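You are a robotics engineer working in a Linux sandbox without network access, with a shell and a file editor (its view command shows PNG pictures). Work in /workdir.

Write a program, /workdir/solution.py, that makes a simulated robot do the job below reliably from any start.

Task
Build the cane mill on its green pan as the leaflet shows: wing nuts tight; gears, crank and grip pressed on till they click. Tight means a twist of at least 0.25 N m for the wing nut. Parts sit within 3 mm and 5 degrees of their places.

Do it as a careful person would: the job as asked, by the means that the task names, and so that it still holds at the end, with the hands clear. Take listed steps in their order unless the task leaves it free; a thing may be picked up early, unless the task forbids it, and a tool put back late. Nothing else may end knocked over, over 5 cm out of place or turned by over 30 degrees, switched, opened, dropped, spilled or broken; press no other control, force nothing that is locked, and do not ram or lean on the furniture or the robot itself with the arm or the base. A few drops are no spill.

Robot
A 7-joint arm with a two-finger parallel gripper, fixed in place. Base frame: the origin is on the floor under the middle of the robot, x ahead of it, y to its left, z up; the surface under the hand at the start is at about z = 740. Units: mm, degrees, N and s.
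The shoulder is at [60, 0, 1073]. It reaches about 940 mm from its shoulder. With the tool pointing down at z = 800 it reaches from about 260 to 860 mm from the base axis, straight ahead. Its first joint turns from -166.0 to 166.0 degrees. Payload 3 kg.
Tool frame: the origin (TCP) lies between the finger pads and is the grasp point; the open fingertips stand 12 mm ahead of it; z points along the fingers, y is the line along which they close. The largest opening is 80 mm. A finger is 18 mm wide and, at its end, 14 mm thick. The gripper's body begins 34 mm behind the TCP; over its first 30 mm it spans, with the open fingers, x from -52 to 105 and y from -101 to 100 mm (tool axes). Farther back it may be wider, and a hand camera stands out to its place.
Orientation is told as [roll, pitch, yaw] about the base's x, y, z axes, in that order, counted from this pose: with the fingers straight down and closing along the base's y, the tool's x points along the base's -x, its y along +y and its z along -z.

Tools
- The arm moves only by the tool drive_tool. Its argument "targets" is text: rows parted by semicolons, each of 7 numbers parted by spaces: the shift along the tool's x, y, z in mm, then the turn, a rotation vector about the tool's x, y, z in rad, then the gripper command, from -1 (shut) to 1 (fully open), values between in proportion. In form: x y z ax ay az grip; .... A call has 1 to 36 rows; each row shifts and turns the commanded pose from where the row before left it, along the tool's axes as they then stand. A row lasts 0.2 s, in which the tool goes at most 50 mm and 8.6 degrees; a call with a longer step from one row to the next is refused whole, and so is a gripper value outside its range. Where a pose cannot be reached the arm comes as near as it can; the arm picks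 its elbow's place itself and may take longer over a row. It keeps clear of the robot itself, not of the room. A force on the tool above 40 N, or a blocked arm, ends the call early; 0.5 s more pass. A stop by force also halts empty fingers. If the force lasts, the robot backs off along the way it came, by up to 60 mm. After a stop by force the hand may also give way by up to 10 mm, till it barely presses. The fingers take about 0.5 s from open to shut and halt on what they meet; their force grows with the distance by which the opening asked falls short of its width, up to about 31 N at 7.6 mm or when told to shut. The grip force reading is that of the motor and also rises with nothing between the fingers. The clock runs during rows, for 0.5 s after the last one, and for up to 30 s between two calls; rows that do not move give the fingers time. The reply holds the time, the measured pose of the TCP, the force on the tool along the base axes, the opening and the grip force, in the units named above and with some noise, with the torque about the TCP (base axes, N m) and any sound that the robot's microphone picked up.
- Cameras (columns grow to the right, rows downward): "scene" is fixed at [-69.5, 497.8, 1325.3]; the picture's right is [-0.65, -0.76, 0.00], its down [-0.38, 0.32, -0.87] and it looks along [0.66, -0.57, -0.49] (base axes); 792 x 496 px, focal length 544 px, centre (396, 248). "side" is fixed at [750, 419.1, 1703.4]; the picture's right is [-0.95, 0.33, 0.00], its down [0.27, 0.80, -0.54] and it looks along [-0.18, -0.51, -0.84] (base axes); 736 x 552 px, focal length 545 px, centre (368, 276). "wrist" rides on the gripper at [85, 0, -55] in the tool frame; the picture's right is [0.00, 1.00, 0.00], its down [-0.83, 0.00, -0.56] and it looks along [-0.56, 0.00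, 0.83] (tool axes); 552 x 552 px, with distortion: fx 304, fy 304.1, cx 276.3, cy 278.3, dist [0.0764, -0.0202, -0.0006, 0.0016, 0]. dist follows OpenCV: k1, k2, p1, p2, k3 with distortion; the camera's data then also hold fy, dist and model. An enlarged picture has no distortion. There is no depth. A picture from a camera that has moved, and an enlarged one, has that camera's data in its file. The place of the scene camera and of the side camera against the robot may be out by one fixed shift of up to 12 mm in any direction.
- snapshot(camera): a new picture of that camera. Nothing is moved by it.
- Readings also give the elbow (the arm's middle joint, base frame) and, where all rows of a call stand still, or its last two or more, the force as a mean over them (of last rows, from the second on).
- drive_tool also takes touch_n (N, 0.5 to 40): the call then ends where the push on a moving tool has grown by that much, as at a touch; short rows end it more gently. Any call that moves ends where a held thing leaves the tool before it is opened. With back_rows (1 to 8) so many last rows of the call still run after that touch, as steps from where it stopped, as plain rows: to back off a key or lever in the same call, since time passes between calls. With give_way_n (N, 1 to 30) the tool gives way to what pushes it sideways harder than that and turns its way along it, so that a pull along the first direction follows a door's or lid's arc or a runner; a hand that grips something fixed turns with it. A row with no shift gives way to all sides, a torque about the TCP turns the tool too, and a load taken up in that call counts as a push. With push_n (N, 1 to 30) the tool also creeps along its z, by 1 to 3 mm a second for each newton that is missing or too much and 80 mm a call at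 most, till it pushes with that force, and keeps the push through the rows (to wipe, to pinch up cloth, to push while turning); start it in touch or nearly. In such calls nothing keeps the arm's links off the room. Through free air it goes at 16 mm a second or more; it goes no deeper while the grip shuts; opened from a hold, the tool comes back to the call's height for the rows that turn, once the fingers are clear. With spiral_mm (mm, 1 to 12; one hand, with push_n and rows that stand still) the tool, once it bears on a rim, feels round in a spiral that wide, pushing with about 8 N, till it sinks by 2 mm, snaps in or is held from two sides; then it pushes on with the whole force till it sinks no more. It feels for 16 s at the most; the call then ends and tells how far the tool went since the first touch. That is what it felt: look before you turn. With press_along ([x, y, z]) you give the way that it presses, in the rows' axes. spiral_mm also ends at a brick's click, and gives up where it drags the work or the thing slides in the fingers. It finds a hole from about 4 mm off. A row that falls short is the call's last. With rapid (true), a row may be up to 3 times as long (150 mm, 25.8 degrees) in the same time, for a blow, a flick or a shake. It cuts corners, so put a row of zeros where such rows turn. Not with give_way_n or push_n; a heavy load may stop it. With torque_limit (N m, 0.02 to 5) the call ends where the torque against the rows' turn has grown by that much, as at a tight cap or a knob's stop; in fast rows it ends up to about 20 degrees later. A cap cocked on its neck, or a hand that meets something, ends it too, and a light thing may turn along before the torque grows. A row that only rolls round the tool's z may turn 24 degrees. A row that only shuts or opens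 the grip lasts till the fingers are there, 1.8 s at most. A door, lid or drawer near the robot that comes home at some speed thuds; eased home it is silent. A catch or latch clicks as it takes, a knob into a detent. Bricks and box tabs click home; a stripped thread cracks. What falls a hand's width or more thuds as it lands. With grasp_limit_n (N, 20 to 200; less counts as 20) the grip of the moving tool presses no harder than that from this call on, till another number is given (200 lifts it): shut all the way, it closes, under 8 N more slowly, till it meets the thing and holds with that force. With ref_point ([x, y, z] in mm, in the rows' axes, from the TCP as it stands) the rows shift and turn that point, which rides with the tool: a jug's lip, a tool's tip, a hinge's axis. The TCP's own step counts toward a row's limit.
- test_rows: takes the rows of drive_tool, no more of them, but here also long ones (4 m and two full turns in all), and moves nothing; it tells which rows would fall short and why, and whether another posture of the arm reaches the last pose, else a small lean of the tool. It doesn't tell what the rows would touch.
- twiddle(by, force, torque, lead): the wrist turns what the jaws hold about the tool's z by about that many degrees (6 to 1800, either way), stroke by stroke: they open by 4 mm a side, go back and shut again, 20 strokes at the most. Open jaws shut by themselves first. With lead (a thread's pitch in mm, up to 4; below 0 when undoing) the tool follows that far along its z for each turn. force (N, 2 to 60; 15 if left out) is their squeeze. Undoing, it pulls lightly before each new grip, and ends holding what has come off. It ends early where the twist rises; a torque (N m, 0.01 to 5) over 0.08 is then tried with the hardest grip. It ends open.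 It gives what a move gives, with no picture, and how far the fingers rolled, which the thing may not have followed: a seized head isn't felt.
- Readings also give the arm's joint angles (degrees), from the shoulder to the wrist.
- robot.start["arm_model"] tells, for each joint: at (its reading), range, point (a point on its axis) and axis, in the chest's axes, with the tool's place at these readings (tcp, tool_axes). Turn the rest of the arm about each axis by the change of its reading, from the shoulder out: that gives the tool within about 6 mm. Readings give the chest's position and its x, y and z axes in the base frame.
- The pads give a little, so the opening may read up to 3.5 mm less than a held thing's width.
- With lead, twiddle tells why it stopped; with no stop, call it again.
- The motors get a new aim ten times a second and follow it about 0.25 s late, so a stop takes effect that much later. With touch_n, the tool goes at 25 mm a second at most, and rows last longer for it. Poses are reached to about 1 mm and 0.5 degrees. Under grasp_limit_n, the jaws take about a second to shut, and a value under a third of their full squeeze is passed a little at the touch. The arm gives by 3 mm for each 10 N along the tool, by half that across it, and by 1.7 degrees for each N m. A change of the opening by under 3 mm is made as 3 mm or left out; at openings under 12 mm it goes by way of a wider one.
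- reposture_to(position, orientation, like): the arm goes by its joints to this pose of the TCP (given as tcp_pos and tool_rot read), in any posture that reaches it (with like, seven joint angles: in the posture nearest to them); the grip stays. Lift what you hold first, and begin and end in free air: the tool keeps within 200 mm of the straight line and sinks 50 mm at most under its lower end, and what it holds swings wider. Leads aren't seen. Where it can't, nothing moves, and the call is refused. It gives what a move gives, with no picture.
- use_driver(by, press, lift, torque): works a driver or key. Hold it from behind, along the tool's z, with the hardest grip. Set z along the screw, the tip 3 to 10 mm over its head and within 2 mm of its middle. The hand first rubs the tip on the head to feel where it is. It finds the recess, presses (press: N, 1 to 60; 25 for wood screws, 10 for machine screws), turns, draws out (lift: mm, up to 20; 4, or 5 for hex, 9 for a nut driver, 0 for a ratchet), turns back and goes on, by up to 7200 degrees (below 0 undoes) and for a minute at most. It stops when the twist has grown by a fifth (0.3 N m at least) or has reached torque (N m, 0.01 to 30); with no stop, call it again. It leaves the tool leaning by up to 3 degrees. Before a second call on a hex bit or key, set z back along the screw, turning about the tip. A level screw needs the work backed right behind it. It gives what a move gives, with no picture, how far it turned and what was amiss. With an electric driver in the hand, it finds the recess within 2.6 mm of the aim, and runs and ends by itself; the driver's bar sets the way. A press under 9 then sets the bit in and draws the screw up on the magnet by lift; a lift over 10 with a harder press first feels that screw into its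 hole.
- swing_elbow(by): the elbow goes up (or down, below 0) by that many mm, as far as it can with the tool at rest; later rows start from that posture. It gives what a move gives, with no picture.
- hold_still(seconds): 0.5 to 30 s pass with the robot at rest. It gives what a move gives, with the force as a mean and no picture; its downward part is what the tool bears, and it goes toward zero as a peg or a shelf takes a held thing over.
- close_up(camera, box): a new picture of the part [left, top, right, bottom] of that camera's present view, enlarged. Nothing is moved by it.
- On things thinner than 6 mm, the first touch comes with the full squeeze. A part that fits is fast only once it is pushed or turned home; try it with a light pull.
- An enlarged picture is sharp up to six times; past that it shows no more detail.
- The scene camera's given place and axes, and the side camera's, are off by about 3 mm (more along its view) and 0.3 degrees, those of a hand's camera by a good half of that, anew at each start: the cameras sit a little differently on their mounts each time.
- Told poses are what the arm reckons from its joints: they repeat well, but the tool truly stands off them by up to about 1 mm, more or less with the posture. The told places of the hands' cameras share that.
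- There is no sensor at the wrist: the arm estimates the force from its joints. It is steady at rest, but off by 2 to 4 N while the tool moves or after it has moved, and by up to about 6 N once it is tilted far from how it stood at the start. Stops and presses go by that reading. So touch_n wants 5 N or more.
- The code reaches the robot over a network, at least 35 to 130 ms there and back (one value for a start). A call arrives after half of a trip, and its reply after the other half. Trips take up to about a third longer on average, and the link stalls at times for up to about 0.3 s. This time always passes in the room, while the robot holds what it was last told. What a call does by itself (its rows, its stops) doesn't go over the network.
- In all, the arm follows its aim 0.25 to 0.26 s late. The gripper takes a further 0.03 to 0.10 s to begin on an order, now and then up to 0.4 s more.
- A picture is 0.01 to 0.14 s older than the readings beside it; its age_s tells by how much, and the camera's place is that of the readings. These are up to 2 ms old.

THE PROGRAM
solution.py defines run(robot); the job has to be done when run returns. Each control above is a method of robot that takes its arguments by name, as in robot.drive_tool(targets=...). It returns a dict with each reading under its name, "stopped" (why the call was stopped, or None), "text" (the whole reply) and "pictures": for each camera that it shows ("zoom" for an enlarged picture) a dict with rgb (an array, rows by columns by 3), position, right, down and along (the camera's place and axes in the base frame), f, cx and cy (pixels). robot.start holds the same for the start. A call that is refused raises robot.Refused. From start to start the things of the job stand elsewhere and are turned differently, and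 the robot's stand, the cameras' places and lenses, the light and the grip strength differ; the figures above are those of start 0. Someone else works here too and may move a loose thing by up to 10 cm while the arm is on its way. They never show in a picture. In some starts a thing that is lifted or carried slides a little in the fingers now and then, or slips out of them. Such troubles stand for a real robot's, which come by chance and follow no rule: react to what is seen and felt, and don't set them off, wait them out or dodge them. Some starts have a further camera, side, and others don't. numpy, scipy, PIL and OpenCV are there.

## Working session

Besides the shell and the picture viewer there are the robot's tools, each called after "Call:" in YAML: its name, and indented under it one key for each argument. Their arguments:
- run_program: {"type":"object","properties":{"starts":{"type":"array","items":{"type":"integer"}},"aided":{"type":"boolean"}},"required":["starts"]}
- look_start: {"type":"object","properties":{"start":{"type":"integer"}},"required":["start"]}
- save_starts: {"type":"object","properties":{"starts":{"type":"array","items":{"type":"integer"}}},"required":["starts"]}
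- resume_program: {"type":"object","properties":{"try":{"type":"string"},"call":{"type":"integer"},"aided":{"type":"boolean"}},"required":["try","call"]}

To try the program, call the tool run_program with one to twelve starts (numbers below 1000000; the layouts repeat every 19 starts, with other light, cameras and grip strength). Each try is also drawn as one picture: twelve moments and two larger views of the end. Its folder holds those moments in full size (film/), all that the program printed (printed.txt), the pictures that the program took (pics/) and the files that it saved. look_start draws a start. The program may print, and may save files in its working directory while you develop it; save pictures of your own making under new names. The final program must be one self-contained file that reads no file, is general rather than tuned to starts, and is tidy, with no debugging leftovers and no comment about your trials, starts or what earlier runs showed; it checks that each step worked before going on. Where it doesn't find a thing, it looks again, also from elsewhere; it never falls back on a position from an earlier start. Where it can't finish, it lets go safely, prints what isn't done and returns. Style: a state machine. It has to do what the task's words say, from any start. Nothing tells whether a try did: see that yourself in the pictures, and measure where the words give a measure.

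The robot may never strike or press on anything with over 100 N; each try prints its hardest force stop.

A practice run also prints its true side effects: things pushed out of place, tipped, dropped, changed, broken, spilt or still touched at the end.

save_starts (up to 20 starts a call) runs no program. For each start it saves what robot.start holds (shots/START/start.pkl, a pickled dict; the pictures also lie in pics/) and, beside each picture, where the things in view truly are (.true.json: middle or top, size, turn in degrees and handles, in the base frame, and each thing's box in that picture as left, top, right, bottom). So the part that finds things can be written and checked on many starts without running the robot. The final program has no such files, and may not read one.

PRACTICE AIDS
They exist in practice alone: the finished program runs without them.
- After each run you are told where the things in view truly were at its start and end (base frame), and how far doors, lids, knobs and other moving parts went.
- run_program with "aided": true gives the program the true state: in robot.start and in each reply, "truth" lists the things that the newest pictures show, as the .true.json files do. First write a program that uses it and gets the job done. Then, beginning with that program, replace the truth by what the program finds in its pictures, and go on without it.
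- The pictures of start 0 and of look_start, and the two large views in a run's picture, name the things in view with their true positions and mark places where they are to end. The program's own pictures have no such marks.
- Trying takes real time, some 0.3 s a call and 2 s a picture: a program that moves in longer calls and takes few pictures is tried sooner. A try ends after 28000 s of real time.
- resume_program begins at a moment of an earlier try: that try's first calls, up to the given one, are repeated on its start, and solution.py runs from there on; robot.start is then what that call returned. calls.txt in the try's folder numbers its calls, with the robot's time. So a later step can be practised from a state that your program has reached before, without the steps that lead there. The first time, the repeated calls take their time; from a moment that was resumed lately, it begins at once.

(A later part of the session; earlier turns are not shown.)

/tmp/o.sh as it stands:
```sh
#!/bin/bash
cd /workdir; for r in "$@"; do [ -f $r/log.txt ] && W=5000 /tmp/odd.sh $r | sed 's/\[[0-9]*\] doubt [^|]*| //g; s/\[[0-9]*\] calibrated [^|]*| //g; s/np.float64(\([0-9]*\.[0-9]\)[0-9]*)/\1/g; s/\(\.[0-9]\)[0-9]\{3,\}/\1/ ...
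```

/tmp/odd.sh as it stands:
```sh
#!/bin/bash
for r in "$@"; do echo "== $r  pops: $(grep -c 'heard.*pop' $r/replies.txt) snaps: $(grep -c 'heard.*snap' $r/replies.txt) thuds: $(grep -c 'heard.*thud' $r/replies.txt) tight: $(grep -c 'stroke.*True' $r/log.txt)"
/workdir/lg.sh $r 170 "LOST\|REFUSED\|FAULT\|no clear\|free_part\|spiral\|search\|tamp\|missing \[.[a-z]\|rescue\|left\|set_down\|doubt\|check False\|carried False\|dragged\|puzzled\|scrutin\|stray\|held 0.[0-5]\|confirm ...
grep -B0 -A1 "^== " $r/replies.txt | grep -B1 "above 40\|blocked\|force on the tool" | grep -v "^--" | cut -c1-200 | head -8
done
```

Call:
run_program:
  starts: [89,90,91,92,93,94,95,96,97,98,99,101]
  aided: true

```text
start 89: the program ran to its end; ended at 1131 s after 727 calls; force stops 0; side effects: none; picture: runs/043_start89/film.png
truly, at the start (base frame, mm): side roller middle [818.0, 457.0, 810.0], turned -128.0 degrees; side roller middle [764.0, 403.0, 767.0], turned -90.0 degrees; drive roller middle [367.0, 283.0, 822.0], turned 29.0 degrees; spacer sleeve middle [469.0, 442.0, 796.0], turned -108.0 degrees; spacer sleeve middle [445.0, 366.0, 796.0], turned -108.0 degrees; mill bridge middle [615.0, -293.0, 750.0], turned -89.0 degrees; juice strainer middle [391.0, 107.0, 756.0], turned 113.0 degrees; wing nut middle [734.0, 271.0, 751.0], turned 15.0 degrees; wing nut middle [447.0, 533.0, 751.0], turned 148.0 degrees; brass gear middle [713.0, -134.0, 754.0], turned -176.0 degrees; steel gear middle [706.0, 97.0, 752.0], turned 21.0 degrees; steel gear middle [443.0, -224.0, 752.0], turned -32.0 degrees; mill crank middle [545.0, -305.0, 752.0], turned -87.0 degrees; crank grip middle [786.0, -207.0, 754.0], turned -175.0 degrees
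truly, at the end (base frame, mm): side roller middle [582.0, 44.0, 852.0], turned 12.0 degrees; side roller middle [582.0, 156.0, 852.0], turned 125.0 degrees; drive roller middle [582.0, 100.0, 865.0], turned -120.0 degrees; spacer sleeve middle [582.0, -25.0, 828.0], turned 116.0 degrees; spacer sleeve middle [582.0, 225.0, 828.0], turned 125.0 degrees; mill bridge middle [582.0, 100.0, 886.0], turned 90.0 degrees; juice strainer middle [511.0, 100.0, 786.0], turned 118.0 degrees; wing nut middle [582.0, -25.0, 907.0], turned -60.0 degrees; wing nut middle [582.0, 225.0, 907.0], turned 76.0 degrees; brass gear middle [582.0, 100.0, 911.0], turned 77.0 degrees; steel gear middle [583.0, 44.0, 910.0], turned -26.0 degrees; steel gear middle [583.0, 156.0, 910.0], turned 6.0 degrees; mill crank middle [583.0, 45.0, 947.0], turned -89.0 degrees; crank grip middle [583.0, -12.0, 967.0], turned -16.0 degrees
Done.

start 90: the program ran to its end; ended at 1268 s after 819 calls; force stops 0; side effects: none; picture: runs/043_start90/film.png
truly, at the start (base frame, mm): side roller middle [718.0, 429.0, 767.0], turned 175.0 degrees; side roller middle [848.0, 217.0, 810.0], turned 19.0 degrees; drive roller middle [562.0, 126.0, 767.0], turned 82.0 degrees; spacer sleeve middle [554.0, 323.0, 796.0], turned -104.0 degrees; spacer sleeve middle [535.0, 245.0, 796.0], turned -104.0 degrees; mill bridge middle [704.0, -519.0, 750.0], turned -92.0 degrees; juice strainer middle [743.0, -54.0, 756.0], turned -6.0 degrees; wing nut middle [486.0, 17.0, 751.0], turned -79.0 degrees; wing nut middle [472.0, 125.0, 751.0], turned -77.0 degrees; brass gear middle [396.0, -362.0, 754.0], turned -25.0 degrees; steel gear middle [780.0, -136.0, 752.0], turned 99.0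 degrees; steel gear middle [566.0, -504.0, 752.0], turned 110.0 degrees; mill crank middle [461.0, -103.0, 752.0], turned -98.0 degrees; crank grip middle [828.0, -439.0, 754.0], turned 89.0 degrees; peg board middle [545.0, 284.0, 754.0], turned -104.0 degrees; roller rack middle [692.0, 211.0, 749.0], turned -91.0 degrees
truly, at the end (base frame, mm): side roller middle [632.0, -44.0, 852.0], turned -163.0 degrees; side roller middle [632.0, -156.0, 852.0], turned 144.0 degrees; drive roller middle [632.0, -100.0, 865.0], turned 24.0 degrees; spacer sleeve middle [632.0, -225.0, 828.0], turned -173.0 degrees; spacer sleeve middle [632.0, 25.0, 828.0], turned -78.0 degrees; mill bridge middle [632.0, -100.0, 886.0], turned 90.0 degrees; juice strainer middle [561.0, -100.0, 786.0], turned -8.0 degrees; wing nut middle [632.0, 25.0, 907.0], turned -140.0 degrees; wing nut middle [632.0, -225.0, 907.0], turned -90.0 degrees; brass gear middle [632.0, -101.0, 911.0], turned 140.0 degrees; steel gear middle [633.0, -157.0, 910.0], turned -25.0 degrees; steel gear middle [632.0, -44.0, 910.0], turned -124.0 degrees; mill crank middle [632.0, -155.0, 947.0], turned -90.0 degrees; crank grip middle [633.0, -212.0, 966.0], turned -156.0 degrees
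Done.

start 91: the program ran to its end; ended at 953 s after 671 calls; force stops 0; side effects: none; picture: runs/043_start91/film.png
truly, at the start (base frame, mm): side roller middle [846.0, 211.0, 810.0], turned -157.0 degrees; side roller middle [729.0, 60.0, 810.0], turned -12.0 degrees; drive roller middle [411.0, 124.0, 822.0], turned -108.0 degrees; spacer sleeve middle [500.0, 275.0, 796.0], turned -84.0 degrees; spacer sleeve middle [509.0, 196.0, 796.0], turned -84.0 degrees; mill bridge middle [716.0, -413.0, 750.0], turned -80.0 degrees; juice strainer middle [348.0, -95.0, 756.0], turned 100.0 degrees; wing nut middle [768.0, 129.0, 751.0], turned -176.0 degrees; wing nut middle [686.0, -25.0, 751.0], turned -112.0 degrees; brass gear middle [405.0, -273.0, 754.0], turned 54.0 degrees; steel gear middle [449.0, -448.0, 752.0], turned -55.0 degrees; steel gear middle [584.0, -492.0, 752.0], turned 149.0 degrees; mill crank middle [589.0, -339.0, 752.0], turned 107.0 degrees; crank grip middle [400.0, -559.0, 754.0], turned 155.0 degrees
truly, at the end (base frame, mm): side roller middle [582.0, -156.0, 852.0], turned -37.0 degrees; side roller middle [582.0, -44.0, 852.0], turned -24.0 degrees; drive roller middle [582.0, -101.0, 865.0], turned -137.0 degrees; spacer sleeve middle [582.0, -224.0, 828.0], turned -79.0 degrees; spacer sleeve middle [582.0, 25.0, 828.0], turned -78.0 degrees; mill bridge middle [582.0, -100.0, 886.0], turned 90.0 degrees; juice strainer middle [511.0, -101.0, 786.0], turned 102.0 degrees; wing nut middle [582.0, -225.0, 907.0], turned 55.0 degrees; wing nut middle [582.0, 25.0, 907.0], turned -123.0 degrees; brass gear middle [583.0, -101.0, 911.0], turned -25.0 degrees; steel gear middle [582.0, -44.0, 910.0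], turned 74.0 degrees; steel gear middle [582.0, -156.0, 910.0], turned 140.0 degrees; mill crank middle [583.0, -155.0, 946.0], turned -89.0 degrees; crank grip middle [583.0, -212.0, 966.0], turned -75.0 degrees
Done.

start 92: the program ran to its end; ended at 1162 s after 806 calls; force stops 0; side effects: none; picture: runs/043_start92/film.png
truly, at the start (base frame, mm): side roller middle [123.0, 685.0, 810.0], turned -62.0 degrees; side roller middle [201.0, 633.0, 810.0], turned 25.0 degrees; drive roller middle [449.0, 732.0, 822.0], turned 81.0 degrees; spacer sleeve middle [187.0, 754.0, 796.0], turned -47.0 degrees; spacer sleeve middle [242.0, 696.0, 796.0], turned -47.0 degrees; mill bridge middle [749.0, 373.0, 750.0], turned -40.0 degrees; juice strainer middle [223.0, 465.0, 756.0], turned 91.0 degrees; wing nut middle [241.0, 550.0, 751.0], turned -150.0 degrees; wing nut middle [61.0, 780.0, 751.0], turned 4.0 degrees; brass gear middle [742.0, 191.0, 754.0], turned 114.0 degrees; steel gear middle [293.0, 397.0, 752.0], turned 87.0 degrees; steel gear middle [600.0, 99.0, 752.0], turned -6.0 degrees; mill crank middle [551.0, 613.0, 752.0], turned 160.0 degrees; crank grip middle [434.0, 215.0, 754.0], turned 5.0 degrees
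truly, at the end (base frame, mm): side roller middle [522.0, 443.0, 852.0], turned 109.0 degrees; side roller middle [443.0, 522.0, 852.0], turned -6.0 degrees; drive roller middle [482.0, 482.0, 865.0], turned -111.0 degrees; spacer sleeve middle [571.0, 394.0, 828.0], turned -55.0 degrees; spacer sleeve middle [394.0, 571.0, 828.0], turned 23.0 degrees; mill bridge middle [482.0, 482.0, 886.0], turned -45.0 degrees; juice strainer middle [433.0, 433.0, 786.0], turned -152.0 degrees; wing nut middle [394.0, 571.0, 907.0], turned 85.0 degrees; wing nut middle [571.0, 394.0, 907.0], turned -13.0 degrees; brass gear middle [482.0, 482.0, 911.0], turned 153.0 degrees; steel gear middle [443.0, 522.0, 910.0], turned 19.0 degrees; steel gear middle [523.0, 443.0, 910.0], turned -13.0 degrees; mill crank middle [521.0, 444.0, 947.0], turned -45.0 degrees; crank grip middle [562.0, 404.0, 967.0], turned -30.0 degrees
Done.

start 93: the program ran to its end; ended at 1090 s after 724 calls; force stops 0; side effects: none; picture: runs/043_start93/film.png
truly, at the start (base frame, mm): side roller middle [874.0, 323.0, 767.0], turned 90.0 degrees; side roller middle [759.0, 301.0, 767.0], turned 54.0 degrees; drive roller middle [355.0, 130.0, 822.0], turned -97.0 degrees; spacer sleeve middle [516.0, 329.0, 796.0], turned -82.0 degrees; spacer sleeve middle [527.0, 250.0, 796.0], turned -82.0 degrees; mill bridge middle [651.0, -435.0, 750.0], turned -48.0 degrees; juice strainer middle [438.0, 349.0, 756.0], turned -64.0 degrees; wing nut middle [504.0, 468.0, 751.0], turned 138.0 degrees; wing nut middle [715.0, 194.0, 751.0], turned -12.0 degrees; brass gear middle [473.0, -438.0, 754.0], turned -36.0 degrees; steel gear middle [434.0, 66.0, 752.0], turned -179.0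 degrees; steel gear middle [678.0, 76.0, 752.0], turned -116.0 degrees; mill crank middle [393.0, -144.0, 752.0], turned 144.0 degrees; crank grip middle [624.0, -223.0, 754.0], turned -111.0 degrees
truly, at the end (base frame, mm): side roller middle [582.0, -56.0, 852.0], turned 179.0 degrees; side roller middle [582.0, 56.0, 852.0], turned 39.0 degrees; drive roller middle [582.0, 0.0, 865.0], turned -125.0 degrees; spacer sleeve middle [582.0, -125.0, 828.0], turned 157.0 degrees; spacer sleeve middle [582.0, 125.0, 828.0], turned -158.0 degrees; mill bridge middle [582.0, 0.0, 886.0], turned 90.0 degrees; juice strainer middle [511.0, 1.0, 786.0], turned 99.0 degrees; wing nut middle [582.0, 125.0, 907.0], turned 119.0 degrees; wing nut middle [582.0, -125.0, 907.0], turned -140.0 degrees; brass gear middle [582.0, -1.0, 911.0], turned -155.0 degrees; steel gear middle [582.0, 55.0, 910.0], turned -122.0 degrees; steel gear middle [582.0, -56.0, 910.0], turned 173.0 degrees; mill crank middle [582.0, -55.0, 947.0], turned -90.0 degrees; crank grip middle [582.0, -112.0, 966.0], turned -27.0 degrees
Done.

start 94: the program ran to its end; ended at 1023 s after 669 calls; force stops 1, the hardest at 40 N; side effects: none; picture: runs/043_start94/film.png
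truly, at the start (base frame, mm): side roller middle [769.0, 212.0, 767.0], turned -72.0 degrees; side roller middle [732.0, 274.0, 810.0], turned -6.0 degrees; drive roller middle [550.0, 31.0, 822.0], turned 28.0 degrees; spacer sleeve middle [553.0, 221.0, 796.0], turned -79.0 degrees; spacer sleeve middle [568.0, 142.0, 796.0], turned -79.0 degrees; mill bridge middle [724.0, -459.0, 750.0], turned -108.0 degrees; juice strainer middle [458.0, 186.0, 756.0], turned 114.0 degrees; wing nut middle [418.0, -248.0, 751.0], turned 146.0 degrees; wing nut middle [409.0, -79.0, 751.0], turned -30.0 degrees; brass gear middle [354.0, -384.0, 754.0], turned 164.0 degrees; steel gear middle [711.0, -196.0, 752.0], turned 92.0 degrees; steel gear middle [499.0, -586.0, 752.0], turned -119.0 degrees; mill crank middle [597.0, -472.0, 752.0], turned 94.0 degrees; crank grip middle [388.0, -601.0, 754.0], turned 31.0 degrees
truly, at the end (base frame, mm): side roller middle [582.0, -256.0, 852.0], turned -74.0 degrees; side roller middle [582.0, -144.0, 852.0], turned -23.0 degrees; drive roller middle [582.0, -201.0, 865.0], turned -24.0 degrees; spacer sleeve middle [583.0, -325.0, 828.0], turned 169.0 degrees; spacer sleeve middle [582.0, -75.0, 828.0], turned -172.0 degrees; mill bridge middle [582.0, -200.0, 886.0], turned -90.0 degrees; juice strainer middle [510.0, -200.0, 786.0], turned 63.0 degrees; wing nut middle [582.0, -75.0, 907.0], turned 96.0 degrees; wing nut middle [582.0, -325.0, 907.0], turned 93.0 degrees; brass gear middle [582.0, -202.0, 911.0], turned -126.0 degrees; steel gear middle [583.0, -144.0, 910.0], turned 45.0 degrees; steel gear middle [582.0, -256.0, 910.0], turned -155.0 degrees; mill crank middle [582.0, -255.0, 946.0], turned -90.0 degrees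; crank grip middle [582.0, -312.0, 966.0], turned -88.0 degrees; peg board middle [560.0, 182.0, 754.0], turned -79.0 degrees
Done.

start 95: the program ran to its end; ended at 924 s after 669 calls; force stops 1, the hardest at 40 N; side effects: none; picture: runs/043_start95/film.png
truly, at the start (base frame, mm): side roller middle [791.0, 204.0, 810.0], turned -142.0 degrees; side roller middle [760.0, -29.0, 810.0], turned -33.0 degrees; drive roller middle [717.0, 63.0, 822.0], turned 119.0 degrees; spacer sleeve middle [606.0, 293.0, 796.0], turned -78.0 degrees; spacer sleeve middle [622.0, 215.0, 796.0], turned -78.0 degrees; mill bridge middle [701.0, -474.0, 750.0], turned -97.0 degrees; juice strainer middle [443.0, 120.0, 756.0], turned -113.0 degrees; wing nut middle [404.0, 269.0, 751.0], turned -48.0 degrees; wing nut middle [464.0, -109.0, 751.0], turned -134.0 degrees; brass gear middle [420.0, -386.0, 754.0], turned -168.0 degrees; steel gear middle [412.0, -490.0, 752.0], turned 95.0 degrees; steel gear middle [558.0, -641.0, 752.0], turned -70.0 degrees; mill crank middle [480.0, -239.0, 752.0], turned 108.0 degrees; crank grip middle [596.0, -458.0, 754.0], turned -101.0 degrees
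truly, at the end (base frame, mm): side roller middle [632.0, -156.0, 852.0], turned -13.0 degrees; side roller middle [632.0, -44.0, 852.0], turned 34.0 degrees; drive roller middle [632.0, -101.0, 865.0], turned -153.0 degrees; spacer sleeve middle [633.0, -225.0, 828.0], turned -29.0 degrees; spacer sleeve middle [633.0, 25.0, 828.0], turned 89.0 degrees; mill bridge middle [633.0, -100.0, 886.0], turned -90.0 degrees; juice strainer middle [562.0, -100.0, 786.0], turned -146.0 degrees; wing nut middle [632.0, -225.0, 907.0], turned -58.0 degrees; wing nut middle [632.0, 25.0, 907.0], turned 61.0 degrees; brass gear middle [633.0, -101.0, 911.0], turned 42.0 degrees; steel gear middle [632.0, -44.0, 910.0], turned 107.0 degrees; steel gear middle [632.0, -156.0, 910.0], turned 102.0 degrees; mill crank middle [633.0, -155.0, 946.0], turned -90.0 degrees; crank grip middle [633.0, -212.0, 966.0], turned -94.0 degrees
Done.

start 96: the program ran to its end; ended at 977 s after 649 calls; force stops 0; side effects: none; picture: runs/043_start96/film.png
truly, at the start (base frame, mm): side roller middle [573.0, 569.0, 810.0], turned -25.0 degrees; side roller middle [734.0, 491.0, 810.0], turned -81.0 degrees; drive roller middle [353.0, 357.0, 822.0], turned 14.0 degrees; spacer sleeve middle [528.0, 474.0, 796.0], turned -89.0 degrees; spacer sleeve middle [529.0, 394.0, 796.0], turned -89.0 degrees; mill bridge middle [715.0, -315.0, 750.0], turned -88.0 degrees; juice strainer middle [402.0, 171.0, 756.0], turned 153.0 degrees; wing nut middle [740.0, 354.0, 751.0], turned -128.0 degrees; wing nut middle [696.0, 11.0, 751.0], turned 135.0 degrees; brass gear middle [526.0, -302.0, 754.0], turned -124.0 degrees; steel gear middle [350.0, -222.0, 752.0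], turned -138.0 degrees; steel gear middle [626.0, -466.0, 752.0], turned -117.0 degrees; mill crank middle [341.0, -75.0, 752.0], turned 57.0 degrees; crank grip middle [718.0, -88.0, 754.0], turned 96.0 degrees; peg board middle [528.0, 434.0, 754.0], turned -89.0 degrees
truly, at the end (base frame, mm): side roller middle [582.0, 106.0, 852.0], turned 153.0 degrees; side roller middle [582.0, -6.0, 852.0], turned 15.0 degrees; drive roller middle [582.0, 50.0, 865.0], turned -39.0 degrees; spacer sleeve middle [583.0, -75.0, 828.0], turned -155.0 degrees; spacer sleeve middle [582.0, 174.0, 828.0], turned -15.0 degrees; mill bridge middle [582.0, 50.0, 886.0], turned -90.0 degrees; juice strainer middle [511.0, 50.0, 786.0], turned 138.0 degrees; wing nut middle [582.0, -75.0, 907.0], turned -53.0 degrees; wing nut middle [582.0, 175.0, 907.0], turned 155.0 degrees; brass gear middle [583.0, 49.0, 911.0], turned -91.0 degrees; steel gear middle [583.0, 106.0, 910.0], turned -26.0 degrees; steel gear middle [583.0, -6.0, 910.0], turned 42.0 degrees; mill crank middle [583.0, -5.0, 947.0], turned -90.0 degrees; crank grip middle [582.0, -62.0, 966.0], turned -7.0 degrees
Done.

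start 97: the program ran to its end; ended at 1170 s after 758 calls; force stops 0; side effects: none; picture: runs/043_start97/film.png
truly, at the start (base frame, mm): side roller middle [575.0, 561.0, 810.0], turned -66.0 degrees; side roller middle [757.0, 240.0, 767.0], turned -93.0 degrees; drive roller middle [796.0, 302.0, 822.0], turned 164.0 degrees; spacer sleeve middle [562.0, 425.0, 796.0], turned -90.0 degrees; spacer sleeve middle [562.0, 345.0, 796.0], turned -90.0 degrees; mill bridge middle [651.0, -478.0, 750.0], turned 62.0 degrees; juice strainer middle [448.0, 428.0, 756.0], turned 46.0 degrees; wing nut middle [691.0, 129.0, 751.0], turned 3.0 degrees; wing nut middle [730.0, 78.0, 751.0], turned -133.0 degrees; brass gear middle [447.0, -222.0, 754.0], turned 90.0 degrees; steel gear middle [356.0, -414.0, 752.0], turned 147.0 degrees; steel gear middle [386.0, -35.0, 752.0], turned -129.0 degrees; mill crank middle [707.0, -61.0, 752.0], turned 69.0 degrees; crank grip middle [636.0, -192.0, 754.0], turned -106.0 degrees
truly, at the end (base frame, mm): side roller middle [582.0, -56.0, 852.0], turned 19.0 degrees; side roller middle [582.0, 56.0, 852.0], turned 148.0 degrees; drive roller middle [582.0, 0.0, 865.0], turned -47.0 degrees; spacer sleeve middle [581.0, -125.0, 828.0], turned 117.0 degrees; spacer sleeve middle [582.0, 125.0, 828.0], turned 125.0 degrees; mill bridge middle [583.0, 0.0, 886.0], turned -90.0 degrees; juice strainer middle [511.0, -1.0, 786.0], turned 58.0 degrees; wing nut middle [582.0, 125.0, 907.0], turned 159.0 degrees; wing nut middle [582.0, -125.0, 907.0], turned 140.0 degrees; brass gear middle [582.0, -1.0, 911.0], turned 141.0 degrees; steel gear middle [583.0, 55.0, 910.0], turned -58.0 degrees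; steel gear middle [582.0, -56.0, 910.0], turned 171.0 degrees; mill crank middle [583.0, -55.0, 947.0], turned -90.0 degrees; crank grip middle [583.0, -111.0, 966.0], turned 131.0 degrees
Done.

start 98: the program ran to its end; ended at 1041 s after 698 calls; force stops 0; side effects: none; picture: runs/043_start98/film.png
truly, at the start (base frame, mm): side roller middle [536.0, 558.0, 810.0], turned 119.0 degrees; side roller middle [822.0, 397.0, 810.0], turned 133.0 degrees; drive roller middle [785.0, 94.0, 822.0], turned -59.0 degrees; spacer sleeve middle [617.0, 461.0, 796.0], turned -100.0 degrees; spacer sleeve middle [602.0, 382.0, 796.0], turned -100.0 degrees; mill bridge middle [701.0, -282.0, 750.0], turned -94.0 degrees; juice strainer middle [470.0, 258.0, 756.0], turned -143.0 degrees; wing nut middle [400.0, 202.0, 751.0], turned -141.0 degrees; wing nut middle [528.0, 419.0, 751.0], turned 108.0 degrees; brass gear middle [469.0, -416.0, 754.0], turned 171.0 degrees; steel gear middle [502.0, -137.0, 752.0], turned -14.0 degrees; steel gear middle [463.0, 6.0, 752.0], turned 18.0 degrees; mill crank middle [812.0, -310.0, 752.0], turned 72.0 degrees; crank grip middle [393.0, -286.0, 754.0], turned -81.0 degrees
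truly, at the end (base frame, mm): side roller middle [632.0, 156.0, 852.0], turned -155.0 degrees; side roller middle [632.0, 44.0, 852.0], turned -105.0 degrees; drive roller middle [632.0, 100.0, 865.0], turned -176.0 degrees; spacer sleeve middle [632.0, -25.0, 828.0], turned 44.0 degrees; spacer sleeve middle [632.0, 224.0, 828.0], turned 91.0 degrees; mill bridge middle [632.0, 100.0, 886.0], turned 90.0 degrees; juice strainer middle [561.0, 100.0, 786.0], turned 144.0 degrees; wing nut middle [632.0, 225.0, 907.0], turned 175.0 degrees; wing nut middle [632.0, -25.0, 907.0], turned -9.0 degrees; brass gear middle [632.0, 100.0, 911.0], turned 140.0 degrees; steel gear middle [632.0, 44.0, 910.0], turned 8.0 degrees; steel gear middle [632.0, 157.0, 910.0], turned 74.0 degrees; mill crank middle [632.0, 45.0, 947.0], turned -91.0 degrees; crank grip middle [632.0, -11.0, 967.0], turned -45.0 degrees
Done.

start 99: the program ran to its end; ended at 1010 s after 686 calls; force stops 0; side effects: none; picture: runs/043_start99/film.png
truly, at the start (base frame, mm): side roller middle [556.0, 314.0, 810.0], turned 91.0 degrees; side roller middle [444.0, 128.0, 810.0], turned 146.0 degrees; drive roller middle [758.0, 226.0, 822.0], turned -47.0 degrees; spacer sleeve middle [610.0, 527.0, 796.0], turned -91.0 degrees; spacer sleeve middle [609.0, 447.0, 796.0], turned -91.0 degrees; mill bridge middle [685.0, -242.0, 750.0], turned -85.0 degrees; juice strainer middle [409.0, 295.0, 756.0], turned 20.0 degrees; wing nut middle [563.0, 627.0, 751.0], turned 146.0 degrees; wing nut middle [726.0, 122.0, 751.0], turned 166.0 degrees; brass gear middle [594.0, -321.0, 754.0], turned 174.0 degrees; steel gear middle [777.0, 34.0, 752.0], turned 24.0 degrees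; steel gear middle [482.0, -14.0, 752.0], turned -66.0 degrees; mill crank middle [582.0, -170.0, 761.0], turned -106.0 degrees; crank grip middle [470.0, -132.0, 754.0], turned 78.0 degrees
truly, at the end (base frame, mm): side roller middle [632.0, 44.0, 852.0], turned 167.0 degrees; side roller middle [632.0, 156.0, 852.0], turned 163.0 degrees; drive roller middle [632.0, 99.0, 865.0], turned -13.0 degrees; spacer sleeve middle [632.0, -25.0, 828.0], turned 24.0 degrees; spacer sleeve middle [632.0, 225.0, 828.0], turned 146.0 degrees; mill bridge middle [633.0, 100.0, 886.0], turned 90.0 degrees; juice strainer middle [562.0, 100.0, 786.0], turned 121.0 degrees; wing nut middle [632.0, -25.0, 907.0], turned -128.0 degrees; wing nut middle [632.0, 225.0, 907.0], turned 174.0 degrees; brass gear middle [632.0, 98.0, 911.0], turned -155.0 degrees; steel gear middle [633.0, 44.0, 910.0], turned 9.0 degrees; steel gear middle [633.0, 156.0, 910.0], turned 9.0 degrees; mill crank middle [634.0, 45.0, 946.0], turned -89.0 degrees; crank grip middle [634.0, -12.0, 966.0], turned -56.0 degrees
Done.

start 101: the program ran to its end; ended at 1017 s after 679 calls; force stops 0; side effects: none; picture: runs/043_start101/film.png
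truly, at the start (base frame, mm): side roller middle [429.0, 312.0, 810.0], turned 85.0 degrees; side roller middle [757.0, 132.0, 810.0], turned -13.0 degrees; drive roller middle [756.0, 215.0, 822.0], turned 103.0 degrees; spacer sleeve middle [558.0, 394.0, 796.0], turned -107.0 degrees; spacer sleeve middle [534.0, 318.0, 796.0], turned -107.0 degrees; mill bridge middle [827.0, -321.0, 750.0], turned -74.0 degrees; juice strainer middle [698.0, 562.0, 756.0], turned -126.0 degrees; wing nut middle [436.0, 383.0, 751.0], turned -45.0 degrees; wing nut middle [599.0, 575.0, 751.0], turned 130.0 degrees; brass gear middle [622.0, -439.0, 754.0], turned 59.0 degrees; steel gear middle [380.0, -283.0, 752.0], turned 142.0 degrees; steel gear middle [539.0, -258.0, 752.0], turned -148.0 degrees; mill crank middle [519.0, -128.0, 752.0], turned 116.0 degrees; crank grip middle [440.0, -180.0, 754.0], turned 13.0 degrees
truly, at the end (base frame, mm): side roller middle [632.0, 106.0, 852.0], turned 47.0 degrees; side roller middle [632.0, -6.0, 852.0], turned -171.0 degrees; drive roller middle [632.0, 49.0, 865.0], turned -164.0 degrees; spacer sleeve middle [632.0, -75.0, 828.0], turned 57.0 degrees; spacer sleeve middle [632.0, 175.0, 828.0], turned 61.0 degrees; mill bridge middle [632.0, 50.0, 886.0], turned -90.0 degrees; juice strainer middle [562.0, 50.0, 786.0], turned 41.0 degrees; wing nut middle [632.0, 175.0, 907.0], turned 6.0 degrees; wing nut middle [632.0, -75.0, 907.0], turned -91.0 degrees; brass gear middle [632.0, 48.0, 911.0], turned -126.0 degrees; steel gear middle [632.0, 107.0, 910.0], turned 75.0 degrees; steel gear middle [632.0, -6.0, 910.0], turned 141.0 degrees; mill crank middle [632.0, -5.0, 946.0], turned -90.0 degrees; crank grip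 middle [632.0, -62.0, 966.0], turned -58.0 degrees
Done.
```

```bash
cd /workdir && W=700 /tmp/o.sh runs/043_start*
```

```text
== runs/043_start101  pops: 0 snaps: 5 thuds: 0 tight: 2
[606] set_down crank | 
== runs/043_start89  pops: 0 snaps: 5 thuds: 0 tight: 2
[135] set_down side roller | [220] free_part sleeve | [319] free_part wing nut | [326] free_part wing nut | [327] spiral | [689] set_down grip | 
== runs/043_start90  pops: 0 snaps: 5 thuds: 2 tight: 2
[52] rescue grasp at [-10.8 -2.2 29.2] span 61.88 tilt [47.4] drag None | [65] LOST slip 0.0 [832.8 -439.9 928.4] | [67] search grip | [74] rescue grasp at [-7.2 -2.1 28.9] span 60.5 tilt [45.9] drag None | [88] set_down grip | [168] LOST slip 0.0 [717.4 430 787.8] | [170] search side roller | [185] carried False True tilt [16.4] 11.0 None | [186] carried False True tilt [16.4] 11.0 None | [193] set_down side roller | [294] LOST slip 0.0 [552.8 323.6 823.6] | [296] search sleeve | [597] LOST slip 0.0 [476.3 -235 950.5] | [599] search brass gear | [697] LOST slip 0.0 [781.1 -135.1 937.7] | [699] search steel gear | [746] set_down crank | 
== runs/043_start91  pops: 0 snaps: 5 thuds: 0 tight: 2
[230] free_part bridge | [237] free_part bridge | [238] spiral | [378] free_part wing nut | [385] free_part wing nut | [386] spiral | [562] c steel gear 0.0 | [564] c steel gear 0.0 | [565] left steel gear [584.9 -490.3 754] | [566] search steel gear | [576] scrutinising steel gear 0.77 | [576] scrutinised steel gear 0.77 (1.0, 0.1) | 
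== runs/043_start92  pops: 0 snaps: 5 thuds: 0 tight: 2
[392] LOST slip 0.0 [201.8 658.7 820.6] | [394] search wing nut | [401] rescue grasp at [3.6 9.2 13] span 46.26 tilt [45.8] drag [-60 -103.9 0] | [403] REFUSED reposture_to it found no way there; nothing moved [144 671 901] [135 45 -50 122 13 -7 -132] | [416] left peg board [214.9 725.5 753] | [416] left wing nut [174.9 709.6 749.1] | [418] search wing nut | [429] scrutinising wing nut 0.81 | [429] scrutinised wing nut 0.81 (0.3, 0.2) | [429] rescue grasp at [-2 6.5 16.5] span 47.93 tilt [30.4] drag [-60 -103.9 0] | [438] dragged None [0.2 1 0.9] | [458] LOST slip 0.0 [322.1 345.4 839.1] | [460] search wing nut | [695] set_down crank | [717] set_down crank | [736] LOST slip 0.0 [107.1 516.2 
== runs/043_start93  pops: 0 snaps: 5 thuds: 0 tight: 2
[156] set_down side roller | [301] free_part wing nut | [308] free_part wing nut | [309] spiral | [627] set_down crank | [684] set_down grip | 
== runs/043_start94  pops: 0 snaps: 5 thuds: 0 tight: 2
[594] set_down crank | 
== runs/043_start95  pops: 0 snaps: 5 thuds: 0 tight: 2
[597] set_down crank | 
== runs/043_start96  pops: 0 snaps: 5 thuds: 0 tight: 2
[260] c wing nut 0.03 | [262] c wing nut 0.04 | [263] left wing nut [694.5 11.7 750.2] | [264] search wing nut | [274] scrutinising wing nut 0.74 | [274] scrutinised wing nut 0.74 (1.1, 0.6) | 
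== runs/043_start97  pops: 0 snaps: 5 thuds: 0 tight: 2
[78] stray 2 [568.8 378.1 755.1] | [78] stray 2 [667.9 288.6 755.2] | [78] stray 2 [638.6 427.3 755] | [80] stray 2 [554.1 347.6 762.5] | [82] stray 2 [648.2 101.1 767.4] | [90] stray 2 [642.9 -63 784.7] | [90] missing ['peg board'] | [179] set_down side roller | [664] set_down crank | [720] set_down grip | 
== runs/043_start98  pops: 0 snaps: 5 thuds: 1 tight: 2
[126] LOST slip 0.0 [439.8 154 917] | [128] search side roller | [396] LOST slip 0.0 [527.4 419 785.3] | [398] search wing nut | [627] set_down crank | 
== runs/043_start99  pops: 0 snaps: 5 thuds: 0 tight: 2
[66] scrutinising strainer 0.84 | [66] scrutinised strainer 0.84 (1.3, 0.4) | [172] c sleeve 0.45 | [180] scrutinising sleeve 0.42 | [180] scrutinised sleeve 0.55 (10.7, 69.1) | [212] c sleeve 0.42 | [393] c wing nut 0.0 | [396] c wing nut 0.02 | [397] left wing nut [563.9 627.6 751.3] | [398] search wing nut | [408] scrutinising wing nut 0.82 | [408] scrutinised wing nut 0.82 (0.3, 0.7) | 
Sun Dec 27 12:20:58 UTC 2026
```

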